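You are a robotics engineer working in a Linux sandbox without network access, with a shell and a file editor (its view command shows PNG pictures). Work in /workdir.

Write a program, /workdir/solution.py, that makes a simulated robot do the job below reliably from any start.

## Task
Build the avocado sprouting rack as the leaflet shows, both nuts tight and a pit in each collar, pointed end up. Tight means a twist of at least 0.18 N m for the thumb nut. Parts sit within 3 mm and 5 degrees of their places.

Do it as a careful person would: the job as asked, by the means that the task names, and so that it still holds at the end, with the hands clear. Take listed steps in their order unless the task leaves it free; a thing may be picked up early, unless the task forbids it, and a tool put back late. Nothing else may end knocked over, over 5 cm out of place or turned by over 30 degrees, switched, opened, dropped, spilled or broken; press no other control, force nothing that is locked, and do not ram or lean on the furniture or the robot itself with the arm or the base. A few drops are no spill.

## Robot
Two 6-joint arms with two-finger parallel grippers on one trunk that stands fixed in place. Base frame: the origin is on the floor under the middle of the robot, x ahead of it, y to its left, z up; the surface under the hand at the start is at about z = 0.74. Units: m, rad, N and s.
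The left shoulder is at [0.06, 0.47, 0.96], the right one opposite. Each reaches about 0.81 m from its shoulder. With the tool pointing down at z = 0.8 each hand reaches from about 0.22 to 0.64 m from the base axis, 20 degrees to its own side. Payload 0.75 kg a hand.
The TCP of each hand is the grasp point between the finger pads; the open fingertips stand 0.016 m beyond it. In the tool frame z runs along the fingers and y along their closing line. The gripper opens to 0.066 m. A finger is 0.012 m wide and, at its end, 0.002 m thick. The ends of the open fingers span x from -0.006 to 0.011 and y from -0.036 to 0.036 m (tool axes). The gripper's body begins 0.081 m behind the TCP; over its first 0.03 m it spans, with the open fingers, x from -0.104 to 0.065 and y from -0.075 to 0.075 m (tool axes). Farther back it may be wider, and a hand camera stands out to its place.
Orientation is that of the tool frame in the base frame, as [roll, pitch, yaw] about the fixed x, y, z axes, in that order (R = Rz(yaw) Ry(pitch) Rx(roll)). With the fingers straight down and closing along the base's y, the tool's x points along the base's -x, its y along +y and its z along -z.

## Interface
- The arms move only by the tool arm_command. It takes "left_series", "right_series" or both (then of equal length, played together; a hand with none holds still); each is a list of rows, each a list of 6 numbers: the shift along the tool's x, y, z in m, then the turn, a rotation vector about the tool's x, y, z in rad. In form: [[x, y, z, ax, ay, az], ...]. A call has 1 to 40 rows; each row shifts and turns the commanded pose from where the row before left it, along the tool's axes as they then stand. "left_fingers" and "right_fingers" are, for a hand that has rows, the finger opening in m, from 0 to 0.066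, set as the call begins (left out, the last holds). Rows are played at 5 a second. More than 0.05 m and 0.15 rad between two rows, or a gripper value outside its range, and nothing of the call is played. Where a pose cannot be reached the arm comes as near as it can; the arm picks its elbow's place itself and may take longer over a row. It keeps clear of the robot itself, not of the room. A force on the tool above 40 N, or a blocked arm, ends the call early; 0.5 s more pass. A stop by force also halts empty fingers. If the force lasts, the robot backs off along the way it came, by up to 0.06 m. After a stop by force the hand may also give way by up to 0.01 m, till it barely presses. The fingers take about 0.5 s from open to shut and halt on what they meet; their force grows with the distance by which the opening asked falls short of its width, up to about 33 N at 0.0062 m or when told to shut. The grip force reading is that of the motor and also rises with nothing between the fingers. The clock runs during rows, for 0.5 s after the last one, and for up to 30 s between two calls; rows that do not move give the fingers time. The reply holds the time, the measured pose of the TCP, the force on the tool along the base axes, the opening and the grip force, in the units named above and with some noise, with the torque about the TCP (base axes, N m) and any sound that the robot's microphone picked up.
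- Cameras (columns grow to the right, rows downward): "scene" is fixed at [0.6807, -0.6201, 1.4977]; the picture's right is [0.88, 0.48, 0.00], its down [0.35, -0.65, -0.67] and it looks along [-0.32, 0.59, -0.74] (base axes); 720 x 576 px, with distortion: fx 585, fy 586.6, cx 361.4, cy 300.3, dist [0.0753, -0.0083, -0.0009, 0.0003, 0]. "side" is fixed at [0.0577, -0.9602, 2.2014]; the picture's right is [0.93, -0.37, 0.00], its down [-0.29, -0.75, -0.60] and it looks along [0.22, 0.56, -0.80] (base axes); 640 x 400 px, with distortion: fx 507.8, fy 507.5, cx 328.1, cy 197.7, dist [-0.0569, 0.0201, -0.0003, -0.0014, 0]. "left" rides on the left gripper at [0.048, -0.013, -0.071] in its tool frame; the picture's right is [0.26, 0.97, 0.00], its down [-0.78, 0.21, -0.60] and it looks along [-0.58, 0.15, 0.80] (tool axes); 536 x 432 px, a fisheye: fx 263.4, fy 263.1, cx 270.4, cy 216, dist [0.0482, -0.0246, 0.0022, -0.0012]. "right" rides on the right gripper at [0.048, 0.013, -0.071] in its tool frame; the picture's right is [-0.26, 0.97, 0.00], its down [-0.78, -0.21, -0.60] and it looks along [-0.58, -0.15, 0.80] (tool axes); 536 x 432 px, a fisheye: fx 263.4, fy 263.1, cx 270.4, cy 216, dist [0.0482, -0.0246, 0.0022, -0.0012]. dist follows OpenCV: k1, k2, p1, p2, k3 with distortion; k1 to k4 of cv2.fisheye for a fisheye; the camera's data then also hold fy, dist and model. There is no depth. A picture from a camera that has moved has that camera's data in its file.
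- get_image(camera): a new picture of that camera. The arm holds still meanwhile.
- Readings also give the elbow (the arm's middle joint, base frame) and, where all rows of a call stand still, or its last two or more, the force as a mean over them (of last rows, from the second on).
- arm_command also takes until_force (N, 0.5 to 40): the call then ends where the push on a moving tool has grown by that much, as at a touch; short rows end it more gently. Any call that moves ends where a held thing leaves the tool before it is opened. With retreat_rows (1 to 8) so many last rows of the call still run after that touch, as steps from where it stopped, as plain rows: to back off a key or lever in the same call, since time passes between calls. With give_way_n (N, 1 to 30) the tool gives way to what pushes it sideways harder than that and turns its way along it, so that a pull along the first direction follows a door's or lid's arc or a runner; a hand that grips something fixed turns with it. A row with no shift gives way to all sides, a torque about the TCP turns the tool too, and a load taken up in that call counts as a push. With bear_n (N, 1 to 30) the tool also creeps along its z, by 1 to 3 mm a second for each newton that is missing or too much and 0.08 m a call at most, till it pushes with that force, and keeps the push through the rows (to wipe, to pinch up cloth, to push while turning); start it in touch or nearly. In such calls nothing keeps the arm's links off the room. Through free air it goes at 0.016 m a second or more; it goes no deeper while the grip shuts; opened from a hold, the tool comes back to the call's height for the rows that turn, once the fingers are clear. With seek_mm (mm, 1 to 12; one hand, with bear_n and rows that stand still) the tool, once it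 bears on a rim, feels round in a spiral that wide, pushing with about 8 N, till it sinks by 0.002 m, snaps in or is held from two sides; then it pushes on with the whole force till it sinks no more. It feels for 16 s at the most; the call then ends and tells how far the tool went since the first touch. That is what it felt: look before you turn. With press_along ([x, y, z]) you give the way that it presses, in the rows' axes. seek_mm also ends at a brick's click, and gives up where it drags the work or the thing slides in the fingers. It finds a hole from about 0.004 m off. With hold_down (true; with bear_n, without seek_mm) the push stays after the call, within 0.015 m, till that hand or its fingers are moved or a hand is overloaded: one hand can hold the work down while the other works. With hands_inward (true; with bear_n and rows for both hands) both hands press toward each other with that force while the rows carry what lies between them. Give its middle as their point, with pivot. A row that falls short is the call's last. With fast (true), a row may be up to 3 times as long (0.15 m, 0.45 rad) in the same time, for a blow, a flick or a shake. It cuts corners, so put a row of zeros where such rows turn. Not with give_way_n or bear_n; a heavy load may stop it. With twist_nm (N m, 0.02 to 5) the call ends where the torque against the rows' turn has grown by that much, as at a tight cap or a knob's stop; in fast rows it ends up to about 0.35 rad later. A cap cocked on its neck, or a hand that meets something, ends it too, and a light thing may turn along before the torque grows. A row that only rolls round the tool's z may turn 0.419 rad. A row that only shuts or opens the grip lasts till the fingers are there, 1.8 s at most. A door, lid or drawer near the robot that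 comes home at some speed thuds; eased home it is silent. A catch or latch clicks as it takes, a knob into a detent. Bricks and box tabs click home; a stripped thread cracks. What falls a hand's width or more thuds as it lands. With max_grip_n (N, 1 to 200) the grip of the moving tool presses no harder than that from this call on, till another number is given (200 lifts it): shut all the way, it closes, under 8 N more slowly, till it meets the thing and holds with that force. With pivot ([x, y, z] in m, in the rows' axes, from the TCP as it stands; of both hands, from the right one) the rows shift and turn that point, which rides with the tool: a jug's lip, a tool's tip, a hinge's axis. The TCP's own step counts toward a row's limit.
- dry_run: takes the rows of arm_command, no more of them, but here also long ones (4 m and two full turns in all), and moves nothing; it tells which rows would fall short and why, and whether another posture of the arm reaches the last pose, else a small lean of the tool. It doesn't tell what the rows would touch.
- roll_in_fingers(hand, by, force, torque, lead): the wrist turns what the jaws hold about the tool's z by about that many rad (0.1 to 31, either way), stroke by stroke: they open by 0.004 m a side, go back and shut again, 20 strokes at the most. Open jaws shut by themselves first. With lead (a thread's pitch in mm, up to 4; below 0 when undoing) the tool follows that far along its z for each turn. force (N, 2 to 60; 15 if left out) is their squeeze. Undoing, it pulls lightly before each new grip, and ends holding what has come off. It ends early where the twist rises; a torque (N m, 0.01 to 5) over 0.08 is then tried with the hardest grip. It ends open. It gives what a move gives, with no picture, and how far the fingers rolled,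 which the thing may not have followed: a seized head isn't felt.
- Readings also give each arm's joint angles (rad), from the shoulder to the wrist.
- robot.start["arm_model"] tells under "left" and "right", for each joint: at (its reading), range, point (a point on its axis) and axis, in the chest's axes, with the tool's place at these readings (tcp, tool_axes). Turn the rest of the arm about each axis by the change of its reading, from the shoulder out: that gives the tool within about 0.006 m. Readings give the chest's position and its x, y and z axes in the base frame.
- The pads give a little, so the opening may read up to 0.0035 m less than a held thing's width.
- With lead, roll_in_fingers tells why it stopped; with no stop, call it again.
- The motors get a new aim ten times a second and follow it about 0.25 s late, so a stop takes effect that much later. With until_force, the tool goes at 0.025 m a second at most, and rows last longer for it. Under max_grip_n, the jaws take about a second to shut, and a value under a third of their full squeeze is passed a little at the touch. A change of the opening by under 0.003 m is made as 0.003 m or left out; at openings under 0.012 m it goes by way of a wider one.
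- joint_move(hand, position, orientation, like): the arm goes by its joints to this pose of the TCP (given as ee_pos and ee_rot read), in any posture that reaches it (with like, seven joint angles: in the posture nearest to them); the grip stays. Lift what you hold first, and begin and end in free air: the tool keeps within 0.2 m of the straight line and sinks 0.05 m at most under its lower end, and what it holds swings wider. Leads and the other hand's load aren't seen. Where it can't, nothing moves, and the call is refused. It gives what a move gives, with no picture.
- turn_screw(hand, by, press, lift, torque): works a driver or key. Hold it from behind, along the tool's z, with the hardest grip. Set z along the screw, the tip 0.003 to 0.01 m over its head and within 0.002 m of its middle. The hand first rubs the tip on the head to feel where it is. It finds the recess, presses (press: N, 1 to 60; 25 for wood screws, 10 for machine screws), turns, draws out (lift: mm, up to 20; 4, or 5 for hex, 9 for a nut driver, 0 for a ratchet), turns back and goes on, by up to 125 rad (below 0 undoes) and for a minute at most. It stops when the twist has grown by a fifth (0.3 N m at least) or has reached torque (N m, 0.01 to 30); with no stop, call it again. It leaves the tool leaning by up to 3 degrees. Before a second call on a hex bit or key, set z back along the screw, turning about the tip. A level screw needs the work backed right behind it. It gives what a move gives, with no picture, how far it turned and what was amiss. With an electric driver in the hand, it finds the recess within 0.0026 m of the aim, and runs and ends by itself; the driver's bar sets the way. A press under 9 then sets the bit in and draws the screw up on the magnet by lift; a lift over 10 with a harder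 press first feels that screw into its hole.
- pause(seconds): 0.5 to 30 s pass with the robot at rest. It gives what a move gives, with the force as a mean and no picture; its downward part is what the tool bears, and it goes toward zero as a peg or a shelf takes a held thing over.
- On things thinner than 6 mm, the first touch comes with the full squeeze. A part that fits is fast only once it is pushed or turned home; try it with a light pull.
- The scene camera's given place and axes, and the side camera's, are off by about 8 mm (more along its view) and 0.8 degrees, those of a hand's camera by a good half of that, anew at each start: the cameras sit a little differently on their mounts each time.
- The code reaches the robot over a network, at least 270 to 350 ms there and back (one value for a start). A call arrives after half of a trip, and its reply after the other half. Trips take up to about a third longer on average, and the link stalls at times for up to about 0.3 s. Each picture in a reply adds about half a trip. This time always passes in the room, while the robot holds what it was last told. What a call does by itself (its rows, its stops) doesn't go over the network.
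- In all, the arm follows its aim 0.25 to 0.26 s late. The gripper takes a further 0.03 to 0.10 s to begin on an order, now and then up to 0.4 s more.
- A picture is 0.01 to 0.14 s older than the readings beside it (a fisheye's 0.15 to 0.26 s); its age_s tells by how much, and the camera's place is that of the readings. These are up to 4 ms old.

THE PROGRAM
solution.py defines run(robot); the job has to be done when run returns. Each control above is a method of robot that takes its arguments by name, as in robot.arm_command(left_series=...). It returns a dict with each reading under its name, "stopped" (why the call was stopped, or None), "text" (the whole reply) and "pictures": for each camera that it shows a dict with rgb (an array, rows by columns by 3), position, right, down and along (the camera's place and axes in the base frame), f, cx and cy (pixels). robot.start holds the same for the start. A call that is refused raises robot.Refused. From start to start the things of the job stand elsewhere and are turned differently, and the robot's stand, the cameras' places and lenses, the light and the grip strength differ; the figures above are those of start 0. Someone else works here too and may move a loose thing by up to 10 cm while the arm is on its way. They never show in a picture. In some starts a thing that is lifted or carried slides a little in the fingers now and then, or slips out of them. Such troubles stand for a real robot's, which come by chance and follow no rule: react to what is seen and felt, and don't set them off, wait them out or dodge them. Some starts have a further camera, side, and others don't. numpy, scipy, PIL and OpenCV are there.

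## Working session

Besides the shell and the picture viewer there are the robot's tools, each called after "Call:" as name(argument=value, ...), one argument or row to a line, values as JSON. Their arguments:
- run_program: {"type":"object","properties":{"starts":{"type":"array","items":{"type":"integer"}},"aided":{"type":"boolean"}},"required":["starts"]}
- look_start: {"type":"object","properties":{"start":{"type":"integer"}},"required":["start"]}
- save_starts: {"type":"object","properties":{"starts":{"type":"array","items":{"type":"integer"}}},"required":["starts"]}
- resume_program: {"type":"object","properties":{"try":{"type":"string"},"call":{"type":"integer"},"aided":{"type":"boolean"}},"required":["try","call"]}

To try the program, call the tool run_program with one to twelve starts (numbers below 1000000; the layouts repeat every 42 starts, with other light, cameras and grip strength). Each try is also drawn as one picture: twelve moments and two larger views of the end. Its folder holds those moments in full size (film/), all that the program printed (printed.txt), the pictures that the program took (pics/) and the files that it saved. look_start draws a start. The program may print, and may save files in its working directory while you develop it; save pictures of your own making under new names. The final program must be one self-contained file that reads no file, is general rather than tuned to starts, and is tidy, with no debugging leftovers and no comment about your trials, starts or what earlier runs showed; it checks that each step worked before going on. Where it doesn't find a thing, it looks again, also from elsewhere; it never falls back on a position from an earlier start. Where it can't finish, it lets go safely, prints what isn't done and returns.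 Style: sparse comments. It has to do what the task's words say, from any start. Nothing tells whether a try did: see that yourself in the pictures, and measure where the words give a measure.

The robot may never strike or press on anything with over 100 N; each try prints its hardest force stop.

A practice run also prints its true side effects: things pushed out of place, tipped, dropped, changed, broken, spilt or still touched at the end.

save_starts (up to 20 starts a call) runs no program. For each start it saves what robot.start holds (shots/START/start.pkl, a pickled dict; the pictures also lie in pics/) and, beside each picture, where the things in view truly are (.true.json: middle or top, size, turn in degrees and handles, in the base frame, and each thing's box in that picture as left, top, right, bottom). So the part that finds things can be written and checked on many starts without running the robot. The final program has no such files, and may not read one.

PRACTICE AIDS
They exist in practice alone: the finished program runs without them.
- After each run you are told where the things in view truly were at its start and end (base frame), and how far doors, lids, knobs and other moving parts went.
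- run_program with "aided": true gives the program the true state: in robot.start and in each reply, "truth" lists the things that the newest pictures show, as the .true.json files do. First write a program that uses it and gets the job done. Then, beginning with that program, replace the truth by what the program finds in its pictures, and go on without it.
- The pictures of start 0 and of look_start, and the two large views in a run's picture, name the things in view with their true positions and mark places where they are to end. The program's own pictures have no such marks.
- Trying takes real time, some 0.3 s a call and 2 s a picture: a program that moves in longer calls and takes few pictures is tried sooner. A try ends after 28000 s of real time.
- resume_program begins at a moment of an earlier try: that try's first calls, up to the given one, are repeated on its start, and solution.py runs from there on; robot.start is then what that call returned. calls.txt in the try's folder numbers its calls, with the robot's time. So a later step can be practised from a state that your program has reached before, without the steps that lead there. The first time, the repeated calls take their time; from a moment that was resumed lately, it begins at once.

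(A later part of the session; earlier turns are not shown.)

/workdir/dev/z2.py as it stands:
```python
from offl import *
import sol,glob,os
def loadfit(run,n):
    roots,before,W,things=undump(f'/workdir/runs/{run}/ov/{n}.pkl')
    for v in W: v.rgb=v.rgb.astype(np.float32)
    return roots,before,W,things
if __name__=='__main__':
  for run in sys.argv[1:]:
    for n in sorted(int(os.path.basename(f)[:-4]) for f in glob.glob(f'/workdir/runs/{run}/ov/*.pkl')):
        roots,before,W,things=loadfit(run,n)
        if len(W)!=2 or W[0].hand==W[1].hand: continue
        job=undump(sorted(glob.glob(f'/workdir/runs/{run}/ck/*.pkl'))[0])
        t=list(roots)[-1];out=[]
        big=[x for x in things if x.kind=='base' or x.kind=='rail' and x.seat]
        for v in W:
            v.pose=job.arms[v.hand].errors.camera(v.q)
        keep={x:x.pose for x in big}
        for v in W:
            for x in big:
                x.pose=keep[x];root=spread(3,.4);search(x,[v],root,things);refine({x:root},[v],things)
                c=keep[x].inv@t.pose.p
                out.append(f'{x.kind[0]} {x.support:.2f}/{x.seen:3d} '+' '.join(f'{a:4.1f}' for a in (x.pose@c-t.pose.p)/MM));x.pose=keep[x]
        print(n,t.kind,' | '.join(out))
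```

```bash
cd /workdir; grep -n "TROUBLE" runs/032_start6/out.txt | head -3; n=$(grep -n "TROUBLE" runs/032_start6/out.txt | head -1 | cut -d: -f1); sed -n "$((n-14)),$((n+50))p" runs/032_start6/out.txt | cut -c1-200
```

```text
484:TROUBLE the right arm stopped in row 4 (right hand): the held thing left the tool; the commanded pose is now the measured one
519:TROUBLE the vase is not where it should be
565:TROUBLE a vase is missing
      align 3.0 0.63/479 [-0.2 -0.5 -0.2] [-0.2 -0.3 -0.1] [0.1 0.3 0.5]
      fit#572 base 0.56/244/0.73 [0.0 -0.0 0.0] [-0.0 0.0 0.0] | rail 0.70/347/0.76 [0.1 -0.2 -0.2] [-0.0 0.0 -0.1] | vase 0.63/329/0.61 [-0.2 0.6 1.0] [0.3 0.2 0.5]
  placed vase off [-0.2 -0.3  0.3] lean 0.4 [0.3 0.3] holds true tilt 0 z 0.811
--- checkpoint 572 t=1189.0 real=1318
pick vase by right cost 0.0 tilt 0 heading 15 lean 0
    route left level 0.135 slack 12 rows 31 ways (0, 0)
    route right level 0.135 slack 5 rows 11 ways (0, 0)
      fit#575 vase 0.67/229/0.73 [0.8 1.3 0.6] [-0.0 0.1 -0.2]
      settled 0 [-0.3  0.2  3. ]
      settled 0 [-0.4 -0.1  2.2]
    shut 0.0435 14.2
  deliver vase by right to [373. -85. 755.] cost 0.0 seat
    route right level 0.135 slack 2 rows 16 ways (0, 0)
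   [#580 arm_command] stopped in row 4 (right hand): the held thing left the tool; the commanded pose is now the measured one ['stopped in row 4 (right hand): the held thing left the tool; the command
TROUBLE the right arm stopped in row 4 (right hand): the held thing left the tool; the commanded pose is now the measured one
   lost vase [ 526. -319.  738.] 0.67 229 0.73
    route right level 0.135 slack 19 rows 22 ways (0, 0)
    route right level 0.135 slack 19 rows 17 ways (0, 0)
    route right level 0.135 slack 19 rows 18 ways (0, 0)
    route right level 0.135 slack 19 rows 24 ways (0, 0)
    route right level 0.135 slack 19 rows 18 ways (0, 0)
   found vase [ 526. -322.  852.] 180 0.84 0.79 [np.float64(1.02), np.float64(1.01), np.float64(1.01), np.float64(1.01), np.float64(0.94), np.float64(0.91)]
--- checkpoint 591 t=1245.0 real=1368
pick vase by right cost 13.5 tilt 135 heading 64 lean 180
    route right level 0.135 slack 8 rows 25 ways (0, 0)
      fit#593 vase 0.81/132/0.78 [0.4 0.3 0.8] [0.1 -0.1 -0.5]
      settled 0 [ 0.5 -1.   1. ]
      settled 0 [ 0.1 -0.4  1.9]
    shut 0.0435 14.6
  deliver vase by right to [ 250. -420.  760.] cost 11.7 spot lean 90
    route right level 0.135 slack 2 rows 48 ways (0, 0)
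   [#599 arm_command] None ["right hand out of reach, approached as far as the arm can: row 4 (row 4: the arm would meet the robot's body; short by 0.015 m and 0.0 rad)"]
      fit#600 vase 0.82/126/0.81 [-0.5 0.2 -1.1] [-0.1 -0.2 -0.3]
   [#601 arm_command] None ["right hand out of reach, approached as far as the arm can: row 1 (row 1: the arm would meet the robot's body; short by 0.028 m and 0.035 rad)"]
   [#602 arm_command] None ["right hand out of reach, approached as far as the arm can: row 1 (row 1: the arm would meet the robot's body; short by 0.028 m and 0.035 rad)"]
   [#603 arm_command] None ["right hand out of reach, approached as far as the arm can: row 1 (row 1: the arm would meet the robot's body; short by 0.029 m and 0.07 rad)"]
   [#604 arm_command] None ["right hand out of reach, approached as far as the arm can: row 1 (row 1: the arm would meet the robot's body; short by 0.028 m and 0.087 rad)"]
   [#605 arm_command] None ["right hand out of reach, approached as far as the arm can: row 1 (row 1: the arm would meet the robot's body; short by 0.026 m and 0.087 rad)"]
   [#606 arm_command] None ["right hand out of reach, approached as far as the arm can: row 1 (row 1: the arm would meet the robot's body; short by 0.028 m and 0.105 rad)"]
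      settled 7 [  39.8 -205.8  319.6]
   [#609 arm_command] None ["right hand out of reach, approached as far as the arm can: row 15 (row 15: the arm would meet the robot's body; short by 0.014 m and 0.052 rad)"]
   [#613 arm_command] None ["right hand out of reach, approached as far as the arm can: row 11 (row 11: the arm would meet the robot's body; short by 0.003 m and 0.017 rad)"]
    sunk to -2: [-115.4   23.   144.7] 4.1 [5.3, -0.2, 1.6]
    sunk to -4: [-119.7   25.3  146.5] 9.6 [1.2, 3.3, 7.1]
   [#618 arm_command] None ['right hand out of reach, approached as far as the arm can: row 1 (row 1: joint 5 at its end (1 is at the shoulder); short by 0.01 m and 0.035 rad)']
   [#619 arm_command] None ['right hand out of reach, approached as far as the arm can: row 1 (row 1: joint 5 at its end (1 is at the shoulder); short by 0.01 m and 0.017 rad)']
      fit#620 vase 0.20/98/0.45 [-0.2 -2.8 0.3] [0.0 -0.0 2.1]
      fit#620 vase 0.21/98/0.45 [-0.3 -2.9 0.4] [-0.1 -0.0 2.6]
  placed vase off [   0.   -23.1 -197.7] lean 0.0 [0. 0.] holds 
TROUBLE the vase is not where it should be
   lost vase [  67. -341.  760.] 0.21 98 0.45
    route right level 0.135 slack 19 rows 32 ways (0, 0)
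    route right level 0.135 slack 19 rows 14 ways (0, 0)
    route right level 0.135 slack 19 rows 10 ways (0, 0)
    route right level 0.135 slack 19 rows 19 ways (0, 0)
    route right level 0.135 slack 19 rows 15 ways (0, 0)
    route right level 0.135 slack 19 rows 28 ways (0, 0)
    route right level 0.135 slack 19 rows 16 ways (0, 0)
    route right level 0.135 slack 19 rows 25 ways (0, 0)
    route right level 0.135 slack 19 rows 11 ways (0, 0)
    route right level 0.135 slack 19 rows 19 ways (0, 0)
    route right level 0.135 slack 19 rows 15 ways (0, 0)
    route right level 0.135 slack 19 rows 14 ways (0, 0)
    route left level 0.135 slack 19 rows 22 ways (0, 0)
      align 2.5 0.62/411 [ 0.9 -0.3 -1.7] [-0.   0.  -0.1] [0.1 0.3 0.5]
```

View /workdir/runs/032_start6/film.png

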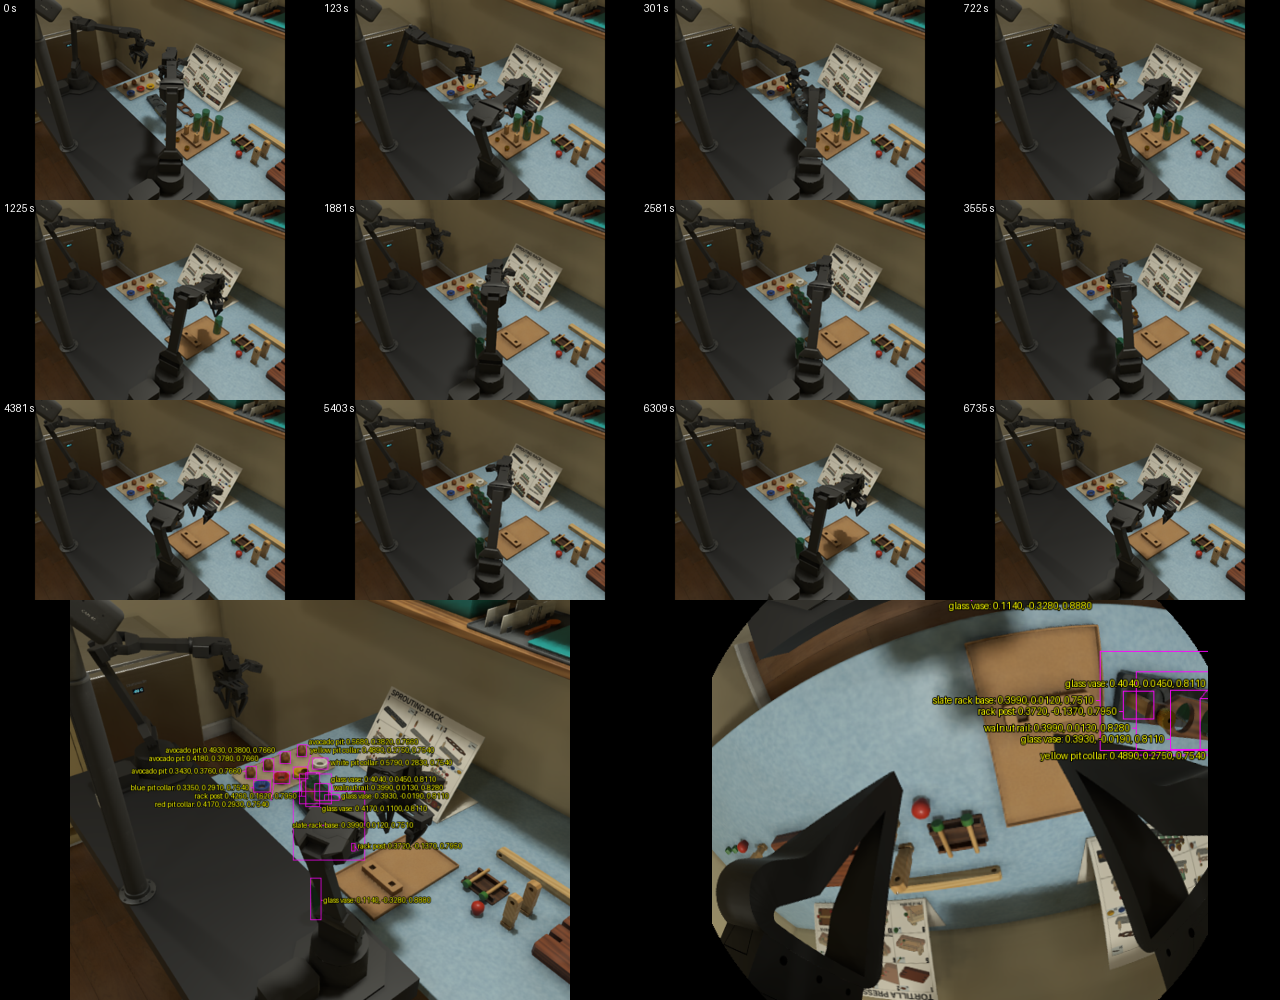

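```bash
cd /workdir; grep -c "out of reach" runs/03[012]_*/out.txt | grep -v ":0"; grep -h "out of reach" runs/03[012]_*/out.txt | grep -v "robot's body" | cut -c1-220 | head; n=$(grep -n "TROUBLE" runs/032_start14/out.txt | head -1 | cut -d: -f1); sed -n "$((n-30)),$((n+150))p" runs/032_start14/out.txt | grep -v "route\|settled\|align" | cut -c1-200
```

```text
runs/030_start17/out.txt:31
runs/030_start4/out.txt:2
runs/032_start14/out.txt:1
runs/032_start18/out.txt:38
runs/032_start6/out.txt:11
   [#964 arm_command] None ['right hand out of reach, approached as far as the arm can: row 16 (row 16: the arm would meet the other arm; short by 0.009 m and 0.0 rad)']
   [#966 arm_command] None ['right hand out of reach, approached as far as the arm can: row 18 (row 18: the arm would meet the other arm; short by 0.007 m and 0.0 rad)']
   [#968 arm_command] None ['right hand out of reach, approached as far as the arm can: row 21 (row 21: the arm would meet the other arm; short by 0.012 m and 0.0 rad)']
   [#1057 arm_command] None ['right hand out of reach, approached as far as the arm can: row 33 (row 33: the arm would meet the other arm; short by 0.023 m and 0.0 rad)']
   [#1059 arm_command] None ['right hand out of reach, approached as far as the arm can: row 25 (row 25: the arm would meet the other arm; short by 0.025 m and 0.0 rad)']
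   [#1071 arm_command] None ['right hand out of reach, approached as far as the arm can: row 6 (row 6: the arm would meet the other arm; short by 0.003 m and 0.0 rad)']
   [#1093 arm_command] None ['right hand out of reach, approached as far as the arm can: row 28 (row 28: the arm would meet the other arm; short by 0.018 m and 0.0 rad)']
   [#1167 arm_command] None ['left hand out of reach, approached as far as the arm can: row 4 (row 4: joint 5 at its end (1 is at the shoulder); short by 0.005 m and 0.0 rad)']
   [#1168 arm_command] None ['left hand out of reach, approached as far as the arm can: row 3 (row 3: joint 5 at its end (1 is at the shoulder); short by 0.012 m and 0.0 rad)']
   [#1180 arm_command] None ['left hand out of reach, approached as far as the arm can: row 4 (row 4: joint 5 at its end (1 is at the shoulder); short by 0.006 m and 0.0 rad)']
      fit#358 nut 0.18/108/0.64 [0.3 1.8 0.1] [-0.2 0.0 0.1]
    height [-0.1  0.3 -0. ] 6.9
    shut 0.0246 14.3
   [#362 arm_command] stopped in row 6 (left hand): the held thing left the tool; the commanded pose is now the measured one ['stopped in row 6 (left hand): the held thing left the tool; the commanded
    stroke False False [0.03, -0.04, 0.03] [-0.8, 2.2, 1.0] [ 8.7 -5.4  4.3]
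      fit#365 nut 0.18/107/0.69 [-1.9 1.1 0.1] [0.1 0.0 0.1]
    height [-0.1  0.2 -0. ] 7.2
    shut 0.0244 21.6
   [#369 arm_command] stopped in row 21 (left hand): the held thing left the tool; the commanded pose is now the measured one ['stopped in row 21 (left hand): the held thing left the tool; the command
    stroke True False [-0.01, 0.02, 0.0] [0.9, 0.3, 0.7] [11.   2.   1.7]
      fit#372 nut 0.20/107/0.70 [-1.0 -0.2 -0.0] [-0.1 -0.0 -0.0]
    height [-0.1  0.2 -0. ] 7.3
    shut 0.023 22.1
   [#376 arm_command] stopped in row 4 (left hand): the held thing left the tool; the commanded pose is now the measured one ['stopped in row 4 (left hand): the held thing left the tool; the commanded
    stroke True False [-0.01, 0.03, -0.02] [3.9, -0.4, 0.8] [ 8.1  4.7 -1.4]
      fit#379 nut 0.16/107/0.69 [-1.2 1.4 -0.0] [0.0 -0.1 0.1]
    height [-0.2  0.1 -0. ] 7.3
    shut 0.0 16.3
TROUBLE the nut is not where it should be
      fit#395 base 0.58/721/0.87 [0.0 0.0 0.0] [0.0 0.0 0.0]
      fit#395 post 0.51/170/0.71 [1.8 -1.2 0.2] [0.7 -0.0 0.8] | nut 0.37/264/0.58 [-0.9 -1.0 1.6] [0.8 4.4 -1.4]
  review nut off [-0.9 -2.6  1.4] lean 4.4 [1.  4.3] holds 
--- checkpoint 395 t=897.0 real=944
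tighten by left tilt 0 arc 260
      fit#398 nut 0.24/96/0.80 [2.8 -1.5 0.1] [0.1 -0.0 -0.1]
TROUBLE the nut is not where it should be
      fit#410 base 0.63/671/0.85 [-0.0 -0.0 -0.0] [0.0 -0.0 -0.0]
      fit#410 post 0.49/126/0.67 [-0.3 -3.1 -0.0] [-0.7 -0.5 -0.6] | nut 0.40/190/0.69 [2.4 -6.4 -1.5] [1.1 -8.1 -0.7]
  review nut off [ 3.1  0.2 -1.5] lean 8.1 [ 0.6 -8.1] holds 
--- checkpoint 410 t=953.8 real=977
tighten by left tilt 0 arc 260
      fit#413 nut 0.27/95/0.87 [0.2 3.2 -0.0] [0.0 0.0 0.2]
    shut 0.0249 21.8
   [#422 arm_command] stopped in row 22 (left hand): the held thing left the tool; the commanded pose is now the measured one ['stopped in row 22 (left hand): the held thing left the tool; the command
    stroke True False [0.04, 0.04, 0.02] [-1.2, 2.3, 1.2] [11.8 -0.   0.9]
      fit#425 nut 0.16/107/0.73 [-0.6 4.1 0.1] [-0.1 -0.0 -0.0]
    height [ 3.1  0.1 -0. ] 7.4
    shut 0.0246 21.7
   [#428 arm_command] stopped in row 24 (left hand): the held thing left the tool; the commanded pose is now the measured one ['stopped in row 24 (left hand): the held thing left the tool; the command
    stroke True False [0.0, 0.06, 0.05] [-0.7, 2.2, 1.2] [11.8  0.9  0. ]
      fit#431 nut 0.17/108/0.67 [-0.2 3.5 0.2] [0.1 -0.0 0.0]
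    height [ 3.   0.1 -0. ] 7.5
    shut 0.0244 21.6
   [#435 arm_command] stopped in row 9 (left hand): the held thing left the tool; the commanded pose is now the measured one ['stopped in row 9 (left hand): the held thing left the tool; the commanded
    stroke True False [0.0, 0.06, -0.01] [0.4, 0.3, 0.6] [10.4  6.1  1.6]
      fit#438 nut 0.17/108/0.79 [-0.4 4.9 0.1] [-0.1 0.1 0.2]
    height [ 3.  0. -0.] 7.5
    shut 0.023 21.8
   [#442 arm_command] stopped in row 4 (left hand): the held thing left the tool; the commanded pose is now the measured one ['stopped in row 4 (left hand): the held thing left the tool; the commanded
    stroke True False [0.02, 0.03, -0.01] [0.8, -0.1, 0.3] [8.  5.2 2. ]
      fit#445 nut 0.16/107/0.81 [0.8 4.1 -0.0] [0.0 0.1 0.0]
    height [ 3. -0. -0.] 7.5
    shut 0.0 15.5
TROUBLE the nut is not where it should be
      fit#460 base 0.61/722/0.90 [0.0 -0.0 0.0] [0.0 0.0 -0.0]
      fit#460 post 0.26/292/0.63 [-0.3 5.1 -0.0] [0.2 0.3 -3.1] | post 0.42/92/0.54 [-0.7 1.0 -0.1] [0.1 0.4 -0.4] | rail 0.27/920/0.64 [0.6 2.6 -0.5] [-3.3 3.1 -5.7]
  review rail off [-1.8 -0.  -0. ] lean 0.0 [-0.  0.] holds 
      fit#460 yellow 0.73/340/0.89 [0.1 0.2 -0.2] [-0.0 -0.2 0.5]
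      fit#460 post 0.38/184/0.65 [-3.2 1.6 -0.3] [-0.3 1.1 -3.0] | nut 0.29/292/0.17 [-2.7 3.0 -0.4] [5.2 -3.2 0.1]
  review nut off [5.  2.1 0.2] lean 0.0 [-0.  0.] ASKEW 
   lost nut [501. 122. 838.] 0.29 292 0.17
   found nut [507. 112. 842.] 8 0.67 0.77 [np.float64(0.84), np.float64(0.51), np.float64(0.42), np.float64(0.41), np.float64(0.41), np.float64(0.39)]
--- checkpoint 460 t=1082.6 real=1099
pick nut by left cost 0.5 tilt 20 heading -74 lean 8
      fit#462 nut 0.56/111/0.93 [0.0 -0.1 0.6] [0.2 0.1 0.7]
    shut 0.0252 13.5
  deliver nut by left to [498. 127. 843.] cost 0.4 seat
      fit#473 post 0.19/105/0.32 [3.1 3.1 0.0] [0.8 -0.6 2.5] | nut 0.31/140/0.66 [1.6 -1.4 2.0] [-2.0 -2.8 -0.2]
      fit#473 post 0.20/102/0.29 [3.4 2.9 0.1] [0.8 -0.7 2.8] | nut 0.52/145/0.70 [0.2 -0.4 -1.2] [11.7 14.5 0.1]
      fit#473 post 0.20/105/0.29 [3.2 3.0 0.0] [0.8 -0.6 2.6] | nut 0.73/144/0.70 [-0.6 0.6 -0.2] [15.3 15.9 0.4]
TROUBLE the post is not where it should be
      fit#486 base 0.64/729/0.90 [-0.0 -0.0 -0.0] [0.0 -0.0 -0.0]
--- checkpoint 486 t=1163.0 real=1201
  deliver nut by left to [313.  32. 744.] cost 6.2 spot lean 0
   [#488 arm_command] stopped in row 7 (left hand): the held thing left the tool; the commanded pose is now the measured one ['stopped in row 7 (left hand): the held thing left the tool; the commanded
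TROUBLE the left arm stopped in row 7 (left hand): the held thing left the tool; the commanded pose is now the measured one
   lost nut [411.  88. 747.] 0.73 144 0.7
      fit#501 base 0.70/550/0.90 [-0.0 0.0 -0.0] [-0.0 -0.0 -0.0]
      fit#501 post 0.35/103/0.06 [3.0 2.6 0.1] [0.4 -0.6 1.0] | post 0.81/93/0.58 [0.8 -0.3 0.0] [-0.1 -0.2 -0.0] | rail 0.26/722/0.35 [-0.4 0.1 0.1] [-0.4 1.0 -0.3]
  review rail off [-1.   0.9  0.1] lean 0.0 [-0.  0.] holds 
   lost rail [507. -22. 829.] 0.26 722 0.35
      fit#501 blue 0.77/403/0.87 [0.4 0.6 0.7] [-0.2 0.1 0.2]
      fit#501 red 0.72/340/0.92 [0.3 0.2 -0.4] [0.1 -0.2 0.2]
```

View /workdir/runs/032_start14/film.png

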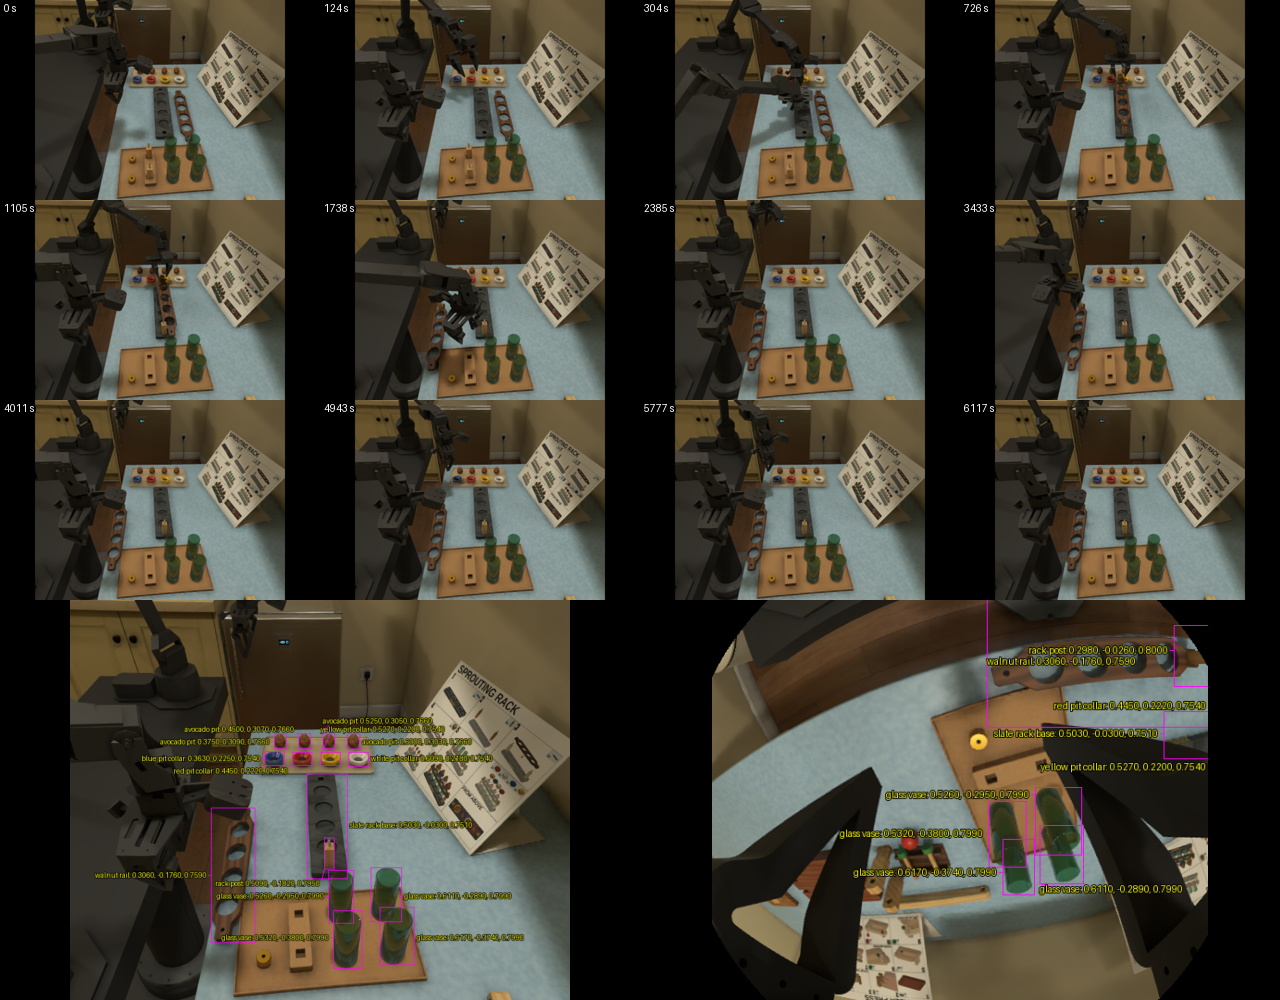

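```bash
cd /workdir; n=$(grep -n "TROUBLE" runs/032_start14/out.txt | head -1 | cut -d: -f1); m=$(grep -n "^pick nut" runs/032_start14/out.txt | head -1 | cut -d: -f1); sed -n "$((m-12)),$((n-28))p" runs/032_start14/out.txt | grep -v "route" | cut -c1-170; grep -n "  placed post\|  placed rail\|gap" runs/032_start14/out.txt | head -8
```

```text
    sunk to 4: [0.1 0.3 7.5] 3.4 [0.3, 0.3, 1.7]
    sunk to -2: [0.9 0.6 0.8] 1.3 [0.6, 0.1, -0.4]
    sunk to -4: [ 0.6  0.5 -0.1] 3.1 [-0.5, 0.3, 1.4]
      align 2.5 0.63/216 [ 0.6  0.  -0.1] [-0.  -0.  -0.1] [-0.7  0.2  0.3]
      align 3.0 0.58/309 [ 0.6  0.1 -0.6] [0.1 0.1 0.4] [-0.1  0.2  0.1]
      fit#210 post 0.67/98/0.54 [-0.3 -0.1 -0.1] [0.3 -0.3 -0.4] | post 0.83/78/0.33 [0.1 0.0 -0.0] [-0.3 -0.2 0.5] | rail 0.81/471/0.88 [0.1 0.0 -0.5] [-0.4 -0.2 -0.0]
    gap [0.2 0.8 0.6 0.2 0.8 0.3]
      align 2.5 0.69/185 [ 0.3  0.2 -0.1] [-0.   0.  -0.1] [-0.1  0.2  0.1]
      align 3.0 0.59/307 [ 0.8  0.  -0.4] [-0.   0.2  0.5] [0.1 0.3 0.1]
      fit#215 post 0.67/98/0.53 [-0.5 -0.1 0.1] [0.1 0.3 -0.1] | post 0.75/73/0.13 [0.0 0.0 0.1] [0.1 -0.1 0.2] | rail 0.85/475/0.90 [-0.1 0.9 0.1] [0.1 -0.5 0.1]
  placed rail off [-0.8 -0.2  0.1] lean 0.5 [ 0.1 -0.5] holds true tilt 0 z 0.828
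--- checkpoint 215 t=470.7 real=534
pick nut by right cost 4.8 tilt 0 heading 42 lean 0
      fit#218 nut 0.69/94/0.71 [1.0 1.0 -0.3] [-0.0 -0.0 -0.0]
      settled 0 [ 0.2 -1.8  2.1]
      settled 1 [-0.1 -0.   0.3]
    shut 0.0252 12.9
  deliver nut by right to [313. -13. 744.] cost 4.7 spot lean 0
      fit#225 nut 0.68/76/0.15 [-0.4 -0.7 1.5] [-1.6 0.6 0.3]
      settled 1 [ 0.2 -1.6  3.9]
    sunk to -2: [ 0.3 -1.1 -0.9] 4.3 [1.0, 0.9, 4.7]
      fit#232 nut 0.67/99/0.34 [-0.6 1.7 -1.8] [-0.0 0.1 -0.5]
  placed nut off [-1.  -0.1 -1.8] lean 0.1 [-0.   0.1] holds 
--- checkpoint 232 t=512.9 real=565
pick nut by left cost 1.2 tilt 10 heading -43 lean 0
      fit#235 nut 0.75/98/0.82 [-0.4 -0.9 -0.1] [0.1 0.2 0.1]
      settled 1 [ 0.9 -0.2  0.6]
      settled 4 [ 0.4 -0.2 -0.2]
    shut 0.0252 13.6
  deliver nut by left to [500. 128. 845.] cost 0.1 seat
      align 2.5 0.63/433 [-0.8  0.1 -0.2] [ 0.  -0.  -0.1] [0.1 0.3 0.1]
      align 3.0 0.72/327 [-0.1 -0.5  0.4] [-0.  -0.2  0.4] [-0.7  0.3 -0.1]
      fit#248 post 0.62/88/0.10 [-0.8 0.8 0.1] [-0.4 -0.1 2.0] | nut 0.72/132/0.79 [0.3 -0.1 1.5] [1.1 0.6 0.1]
      settled 0 [0.4 0.2 2.4]
      align 2.5 0.68/396 [ 0.   0.1 -1.3] [-0.  -0.   0.1] [-0.7  0.3 -0.1]
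      align 3.0 0.78/323 [ 0.1 -0.8  1.8] [-0.1 -0.3  0.2] [-0.3  0.4 -1.2]
      fit#251 post 0.70/89/0.24 [-0.1 -0.1 0.1] [-0.2 -0.1 -0.7] | nut 0.64/129/0.74 [0.1 0.1 -0.2] [0.6 -0.0 -0.5]
      settled 2 [-0.6 -0.2  0.3]
    sunk to -2: [ 1.1 -0.5  1.5] 3.3 [0.1, -0.2, 4.0]
    sunk to -4: [ 2.  -1.2  1.7] 4.1 [-0.4, 0.1, 4.8]
      align 2.5 0.60/387 [ 1.4 -0.4  1.5] [ 0.   0.  -0.3] [-0.3  0.4 -1.2]
      align 3.0 0.78/310 [ 0.5 -0.6  0.2] [-0.1  0.6  0.2] [ 0.1 -0.   0.3]
      fit#258 post 0.77/75/0.39 [-0.7 0.2 -0.2] [0.0 0.6 2.1] | nut 0.68/126/0.66 [-0.7 0.3 0.6] [2.0 3.1 -0.6]
    gap [ 0.3 -0.   0.5]
      align 2.5 0.68/423 [-1.3  0.2 -0.3] [-0.  -0.   0.3] [ 0.1 -0.   0.3]
      align 3.0 0.76/310 [-0.  -0.7  0.2] [-0.1 -0.3  0.1] [-0.2  0.1  0. ]
      fit#263 post 0.75/65/0.23 [0.7 -0.0 0.0] [0.1 -0.6 -0.4] | nut 0.71/183/0.88 [-0.8 0.1 -0.0] [2.5 0.4 0.1]
  placed nut off [-0.1  0.2  0.2] lean 2.5 [2.5 0.3] holds 
--- checkpoint 263 t=577.6 real=621
tighten by left tilt 0 arc 260
      align 2.5 0.64/461 [ 0.4 -1.4  0.3] [0.  0.  0.1] [-0.2  0.1  0. ]
      fit#266 nut 0.72/94/0.79 [-0.0 -0.1 0.0] [-0.1 -0.1 0.1]
      settled 0 [0.9 1.1 3.8]
      settled 4 [ 0.2 -1.4 -0.2]
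    shut 0.0252 13.0
    stroke False False [-0.06, -0.07, 0.07] [0.1, -0.7, -0.1] [-0.2  0.8  0.5]
      align 2.5 0.62/434 [ 0.3  0.6 -0.6] [ 0.   0.  -0.1] [ 0.3 -1.   0.3]
      fit#278 nut 0.67/107/0.79 [-0.1 -0.4 0.1] [-0.3 0.0 -0.0]
    height [0.4 0.1 0.1] 0.7
      settled 1 [-0.7 -0.  -0.6]
    shut 0.0255 13.1
    stroke False False [0.01, -0.09, 0.05] [4.7, -3.9, 0.4] [-0.7  0.4 -1.3]
      align 2.5 0.69/440 [-0.1  0.1  0.5] [-0.  0. -0.] [ 0.3 -0.3 -0.3]
      fit#284 nut 0.62/108/0.78 [-0.0 -0.1 -0.1] [-0.2 -0.1 -0.1]
    height [ 0.4 -0.  -0.1] 1.4
      settled 2 [ 0.4 -1.2  2. ]
    shut 0.0249 12.8
    stroke False False [-0.16, -0.11, 0.03] [0.7, -0.6, 0.0] [0.2 0.6 2.4]
      align 2.5 0.67/441 [-0.1  0.  -0.2] [ 0.  -0.  -0.3] [ 0.2 -0.1  0.1]
      fit#292 nut 0.67/108/0.79 [0.1 -0.2 0.1] [-0.3 -0.2 0.0]
    height [0.6 0.1 0.1] 2.2
      settled 2 [-0.5 -1.2  1.4]
    shut 0.0255 13.4
    stroke False False [0.06, -0.04, 0.06] [3.9, -3.8, 1.5] [-0.4 -0.1  0.4]
      align 2.5 0.66/441 [-0.1 -0.1  0.2] [0. 0. 0.] [-0.6 -0.1 -0.1]
      fit#300 nut 0.60/107/0.77 [0.2 -0.0 0.0] [-0.2 -0.1 0.0]
    height [0.6 0.2 0. ] 2.9
      settled 2 [-1.4 -0.1  0.2]
    shut 0.0252 15.0
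    stroke False False [-0.03, -0.02, 0.06] [4.8, -4.1, 0.6] [-0.7  0.1 -1. ]
      align 2.5 0.66/440 [-0.   0.4 -0.1] [-0.  -0.  -0.2] [-0.5 -0.1  0.1]
      fit#307 nut 0.65/108/0.78 [0.1 -0.2 0.1] [-0.3 -0.1 -0.1]
    height [0.8 0.2 0.1] 3.6
      settled 2 [ 1.1 -1.1  0.1]
    shut 0.0249 13.0
    stroke False False [0.01, 0.05, 0.05] [2.9, -1.5, -0.6] [-0.5 -0.4 -0.4]
      align 2.5 0.62/438 [ 0.  -0.3  0.1] [ 0.  -0.  -0.2] [-0.9  0.1  0. ]
      fit#315 nut 0.62/108/0.76 [0.2 0.1 -0.1] [-0.3 -0.3 0.0]
    height [ 0.7  0.3 -0.1] 4.3
      settled 2 [ 0.1 -1.1  1.6]
    shut 0.0255 13.0
    stroke False False [-0.01, -0.03, 0.05] [3.5, -3.3, 1.6] [-1.5 -1.8  2.8]
      align 2.5 0.62/445 [ 0.  -1.2  0.3] [-0.   0.   0.7] [-1.1 -0.1  0.1]
      fit#323 nut 0.62/108/0.80 [-0.0 0.9 -0.1] [-0.4 -0.2 0.0]
    height [-0.2  0.3 -0.1] 5.1
      settled 2 [ 0.7 -1.3  1.7]
    shut 0.0249 13.0
    stroke False False [0.01, 0.05, 0.06] [2.8, -1.2, 1.5] [-1.5 -1.2  2.1]
      align 2.5 0.65/438 [-0.   0.2 -0.7] [ 0.  -0.  -0.6] [ 0.6 -1.   0.3]
      fit#331 nut 0.62/108/0.78 [0.1 0.0 -0.1] [-0.3 0.0 0.0]
    height [-0.3  0.3 -0.1] 5.8
      settled 2 [-0.5  0.6 -0.8]
    shut 0.0252 13.1
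   [#336 arm_command] stopped in row 9 (left hand): the torque grew by the amount asked; the commanded pose is now the measured one ['stopped in row 9 (left hand): the to
    stroke False False [-0.01, -0.07, -0.1] [0.9, 0.1, 0.4] [ 0.9  0.7 -0.1]
      align 2.5 0.56/424 [-0.2  0.5 -0. ] [ 0.   0.  -0.2] [-0.7 -0.7 -0.3]
      fit#339 nut 0.63/108/0.71 [0.2 -0.3 0.1] [-0.1 -0.1 0.0]
    height [-0.   0.4  0.1] 6.1
      settled 1 [-0.1 -0.9 -1.2]
    shut 0.0249 22.0
    stroke True False [0.04, 0.01, 0.23] [-3.5, 1.1, -0.8] [ 1.1 -0.  -0.4]
      settled 2 [-0.7 -0.2  3.8]
    shut 0.0255 12.7
   [#349 arm_command] stopped in row 10 (left hand): the held thing left the tool; the commanded pose is now the measured one ['stopped in row 10 (left hand): the held th
    stroke False False [0.06, 0.01, 0.0] [1.1, -1.3, 0.6] [6.5 4.5 2.9]
      align 2.5 0.32/425 [ 0.7  1.3 -0.7] [-0.   0.   0.1] [-1.1 -0.1 -0.3]
      align 10.0 0.31/425 [-4.7  5.   2.5] [ 0.  -0.   2.3] [-1.1 -0.1 -0.3]
      fit#352 nut 0.25/107/0.66 [-1.3 -1.6 -0.1] [-0.0 -0.1 0.1]
    height [-0.1  0.4 -0. ] 6.7
      settled 1 [-0.7  0.8 -2.9]
    shut 0.0249 13.7
   [#355 arm_command] stopped in row 6 (left hand): the held thing left the tool; the commanded pose is now the measured one ['stopped in row 6 (left hand): the held thin
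    stroke False False [0.03, -0.06, -0.01] [-1.0, -1.2, 1.7] [-6.5  6.8  3.3]
      align 2.5 0.22/426 [0.3 1.  1.4] [-0.   0.   0.5] [-1.1 -0.1 -0.3]
      align 10.0 0.32/426 [ 5.5 -4.8 -1.1] [0.  0.  1.9] [-1.1 -0.1 -0.3]
      fit#358 nut 0.18/108/0.64 [0.3 1.8 0.1] [-0.2 0.0 0.1]
50:  placed post off [-0.7 -1.6 -1. ] lean 0.2 [-0.1 -0.1] holds true tilt 0 z 0.789
75:    gap [ 0.1 -0.7 14. ]
89:    gap [-0.3 -0.4  1.8]
93:  placed post off [0.4 0.1 0.1] lean 0.2 [-0.2  0. ] holds true tilt 0 z 0.795
117:    gap [-0.2  0.3  9.6]
129:    gap [-0.4  0.1  0.8]
133:  placed post off [-0.4 -0.5  0.3] lean 0.3 [-0.3 -0.2] holds true tilt 0 z 0.795
162:    gap [0.2 0.8 0.6 0.2 0.8 0.3]
```

```bash
cd /workdir; grep -E "^(33[2-9]|34[0-9]|35[0-5]) " runs/032_start14/calls.log | sed -E 's/left_joint angles: \[[^]]*\]//; s/right_(ee_pos|ee_rot|contact_force|torque|joint angles): \[[^]]*\]//g; s/right_grip_(width|force): [0-9.-]*//g; s/arm_command//; s/left_//g' | cut -c1-330; ls runs/032_start14/pics | sed -n 60,90p | tr '\n' ' '; cat dev/ov.py
```

```text
332  {'series': 2} | t: 748.8 ee_pos: [0.4942, 0.1222, 0.8576] ee_rot: [3.114, -0.033, -1.529] contact_force: [3.4, -3.1, -0.4] torque: [0.02, -0.01, -0.05] grip_width: 0.0417 grip_force: 0.2        
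333  {'series': 2} | t: 750.1 ee_pos: [0.4965, 0.1233, 0.8612] ee_rot: [3.115, -0.035, -1.525] contact_force: [3.8, -3.2, -0.8] torque: [0.01, -0.01, 0.02] grip_width: 0.0417 grip_force: 0.0        
334  {'series': 2} | t: 751.4 ee_pos: [0.4963, 0.1257, 0.859] ee_rot: [3.11, -0.035, -1.52] contact_force: [4.1, -3.6, -0.5] torque: [0.06, 0.02, -0.01] grip_width: 0.0417 grip_force: 0.0        
335  {'series': 6, 'max_grip_n': 15, 'fingers': 0.0} | t: 754.1 ee_pos: [0.496, 0.1274, 0.8585] ee_rot: [3.11, -0.028, -1.52] contact_force: [2.4, -1.7, 0.2] mean force: [2.5, -1.92, -0.26] torque: [0.01, 0.04, 0.05] grip_width: 0.0252 grip_force: 13.1     right_mean force: [0.05, 0.13, 0.19]    
336  {'series': 17, 'fast': True, 'twist_nm': 0.13} | t: 757.0 ee_pos: [0.4994, 0.1188, 0.8596] ee_rot: [-3.1, 0.003, 2.48] contact_force: [0.9, 0.1, 0.4] torque: [-0.01, -0.07, -0.1] grip_width: 0.0252 grip_force: 13.1         stopped in row 9 (left hand): the torque grew by the amount asked; the commanded pose is now the measu
337  {'series': 3, 'fingers': 0.042} | t: 758.7 ee_pos: [0.4984, 0.1197, 0.8599] ee_rot: [-3.098, -0.004, 2.484] contact_force: [-3.1, 2.0, -0.9] mean force: [-2.14, 1.75, -0.49] torque: [0.02, -0.03, -0.04] grip_width: 0.042 grip_force: 0.1     right_mean force: [0.17, 0.18, -0.13]    
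338  {'series': 9, 'fast': True} | t: 761.4 ee_pos: [0.4942, 0.1256, 0.8549] ee_rot: [3.103, -0.026, -1.517] contact_force: [1.4, -0.5, -1.5] torque: [-0.05, 0.01, -0.02] grip_width: 0.042 grip_force: 0.1        
340  {'series': 2} | t: 763.5 ee_pos: [0.4966, 0.1245, 0.8584] ee_rot: [3.115, -0.037, -1.517] contact_force: [2.1, -1.2, -0.8] torque: [-0.01, 0.02, 0.05] grip_width: 0.042 grip_force: 0.1        
341  {'series': 6, 'max_grip_n': 200, 'fingers': 0.0} | t: 765.9 ee_pos: [0.4966, 0.1247, 0.8588] ee_rot: [3.115, -0.037, -1.517] contact_force: [0.6, -2.0, 0.2] mean force: [0.84, -1.55, -0.1] torque: [0.01, -0.08, 0.06] grip_width: 0.0249 grip_force: 22.0     right_mean force: [0.04, 0.01, 0.17]    
342  {'series': 28, 'fast': False, 'twist_nm': np.float64(0.28)} | t: 774.3 ee_pos: [0.4996, 0.1254, 0.8592] ee_rot: [-3.135, -0.045, -2.297] contact_force: [-3.5, 1.1, -0.8] torque: [0.04, 0.01, 0.23] grip_width: 0.0246 grip_force: 21.8        
343  {'series': 3, 'fingers': 0.042} | t: 776.0 ee_pos: [0.4997, 0.1253, 0.8593] ee_rot: [-3.135, -0.044, -2.312] contact_force: [-3.3, 2.8, -0.4] mean force: [-2.8, 1.63, -0.07] torque: [0.02, 0.03, 0.06] grip_width: 0.0417 grip_force: 0.1     right_mean force: [-0.09, -0.1, 0.24]    
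344  {'series': 4, 'fast': True} | t: 777.8 ee_pos: [0.4964, 0.1277, 0.8547] ee_rot: [3.108, -0.03, -1.525] contact_force: [3.5, -1.5, -1.0] torque: [0.0, -0.01, -0.02] grip_width: 0.0417 grip_force: 0.0        
345  {'series': 2} | t: 779.1 ee_pos: [0.496, 0.1279, 0.8574] ee_rot: [3.105, -0.026, -1.515] contact_force: [0.1, -0.1, -1.6] torque: [-0.01, 0.02, -0.04] grip_width: 0.0417 grip_force: 0.1        
346  {'series': 2} | t: 780.4 ee_pos: [0.4977, 0.1242, 0.8614] ee_rot: [3.123, -0.04, -1.522] contact_force: [3.8, -2.6, -0.9] torque: [0.02, 0.04, 0.06] grip_width: 0.0417 grip_force: 0.1        
347  {'series': 2} | t: 781.7 ee_pos: [0.496, 0.1251, 0.8634] ee_rot: [3.112, -0.033, -1.522] contact_force: [-2.9, 3.1, 0.0] torque: [-0.05, 0.01, 0.03] grip_width: 0.0417 grip_force: 0.0        
348  {'series': 6, 'max_grip_n': 15, 'fingers': 0.0} | t: 784.5 ee_pos: [0.4973, 0.124, 0.8632] ee_rot: [3.117, -0.038, -1.524] contact_force: [1.9, -1.6, 4.3] mean force: [0.59, 0.02, 2.0] torque: [0.04, 0.04, 0.02] grip_width: 0.0255 grip_force: 12.7     right_mean force: [0.24, 0.02, 0.01]    
349  {'series': 17, 'fast': True, 'twist_nm': 0.13} | t: 789.4 ee_pos: [0.4966, 0.1118, 0.8627] ee_rot: [-3.103, 0.039, 2.028] contact_force: [1.1, -1.3, 0.6] torque: [0.06, 0.01, 0.0] grip_width: 0.0 grip_force: 17.7         stopped in row 10 (left hand): the held thing left the tool; the commanded pose is now the measured one
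350  {'series': 3, 'fingers': 0.042} | t: 791.1 ee_pos: [0.4956, 0.1113, 0.8628] ee_rot: [-3.1, 0.036, 2.026] contact_force: [-1.6, 1.4, -0.4] mean force: [-1.18, 0.36, -0.07] torque: [0.01, -0.03, 0.02] grip_width: 0.0417 grip_force: 0.1     right_mean force: [-0.06, 0.03, 0.06]    
351  {'series': 11, 'fast': True} | t: 794.3 ee_pos: [0.4947, 0.127, 0.8541] ee_rot: [3.103, -0.023, -1.526] contact_force: [1.9, -1.0, -1.5] torque: [-0.06, -0.02, -0.02] grip_width: 0.0417 grip_force: 0.1        
353  {'series': 2} | t: 796.5 ee_pos: [0.496, 0.1261, 0.8567] ee_rot: [3.112, -0.028, -1.526] contact_force: [0.3, -0.4, -0.3] torque: [-0.02, -0.04, -0.05] grip_width: 0.0417 grip_force: 0.0        
354  {'series': 6, 'max_grip_n': 15, 'fingers': 0.0} | t: 799.3 ee_pos: [0.4968, 0.125, 0.8596] ee_rot: [3.117, -0.035, -1.526] contact_force: [1.1, -1.3, 0.0] mean force: [1.64, -1.36, -0.28] torque: [0.0, -0.01, 0.0] grip_width: 0.0249 grip_force: 13.7     right_mean force: [0.03, 0.16, 0.11]    
355  {'series': 17, 'fast': True, 'twist_nm': 0.13} | t: 802.3 ee_pos: [0.4936, 0.1154, 0.863] ee_rot: [-3.102, -0.035, -3.095] contact_force: [-1.0, -1.2, 1.7] torque: [0.03, -0.06, -0.01] grip_width: 0.0 grip_force: 17.4         stopped in row 6 (left hand): the held thing left the tool; the commanded pose is now the measured 
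073_left.png 075_left.json 075_left.png 078_left.json 078_left.png 080_left.json 080_left.png 083_left.json 083_left.png 085_left.json 085_left.png 088_left.json 088_left.png 092_right.json 092_right.png 1000_right.json 1000_right.png 1003_right.json 1003_right.png 1006_right.json 1006_right.png 1008_right.json 1008_right.png 1010_right.json 1010_right.png 1012_right.json 1012_right.png 1014_right.json 1014_right.png 1017_left.json 1017_left.png """ov.py run n1 n2 ... -> tmp/a.png"""
import sys,glob,cv2,numpy as np
d=glob.glob(f'/workdir/runs/{sys.argv[1]}*')[0];T=[]
for n in sys.argv[2:]:
    im=cv2.imread(f'{d}/ov/{n}.jpg')
    for k in range(im.shape[1]//400): t=im[:,400*k:400*k+400].copy();cv2.putText(t,n,(4,18),0,.6,(0,255,255),2);T.append(t)
c=min(4,len(T));T+=[0*T[0]]*(-len(T)%c)
cv2.imwrite('/workdir/tmp/a.png',np.vstack([np.hstack(T[i:i+c]) for i in range(0,len(T),c)]))
```

```bash
cd /workdir; python3 - <<'EOF'
import cv2,numpy as np,glob
d='runs/032_start14/pics/'
T=[]
for n in (331,339,352,358,365,379):
    f=sorted(glob.glob(d+f'{n}_*.png'))[0];im=cv2.imread(f);im=(255*(im/255)**.7).astype(np.uint8);cv2.putText(im,str(n),(4,18),0,.6,(0,255,255),2);T.append(im[40:400,60:480])
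cv2.imwrite('tmp/a.png',np.vstack([np.hstack(T[:3]),np.hstack(T[3:])]))
EOF
```

```text
Traceback (most recent call last):
  File "<stdin>", line 5, in <module>
IndexError: list index out of range
```

View /workdir/tmp/a.png

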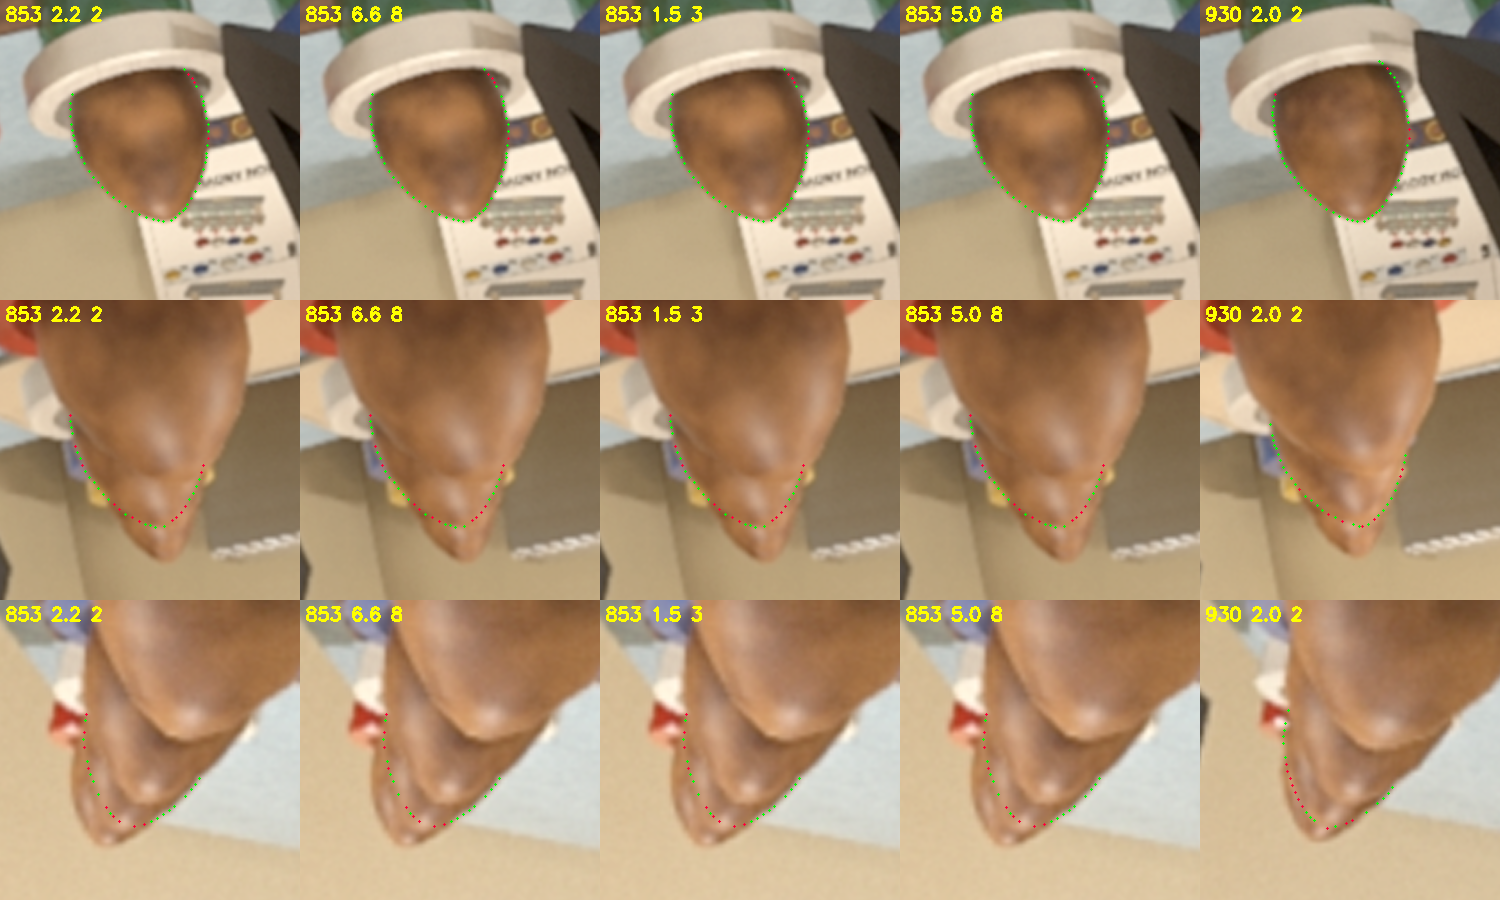

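```bash
cd /workdir; cat > dev/pics.py <<'EOF'
"""pics.py run n... : whole pictures of the fits -> tmp/a.png"""
from z2 import *
T=[]
for n in sys.argv[2:]:
    roots,before,W,things=loadfit(sys.argv[1],int(n))
    for v in W[:2]:
        im=(255*(v.rgb/255)**.7).astype(np.uint8)[30:390,60:480,::-1].copy();cv2.putText(im,n+v.hand[0],(4,18),0,.6,(0,255,255),2);T.append(im)
c=min(3,len(T));T+=[0*T[0]]*(-len(T)%c)
cv2.imwrite('/workdir/tmp/a.png',np.vstack([np.hstack(T[i:i+c]) for i in range(0,len(T),c)]))
EOF
cd dev; python3 pics.py 032_start14 331 339 352 358 365 379
```

```text
(no output)
```

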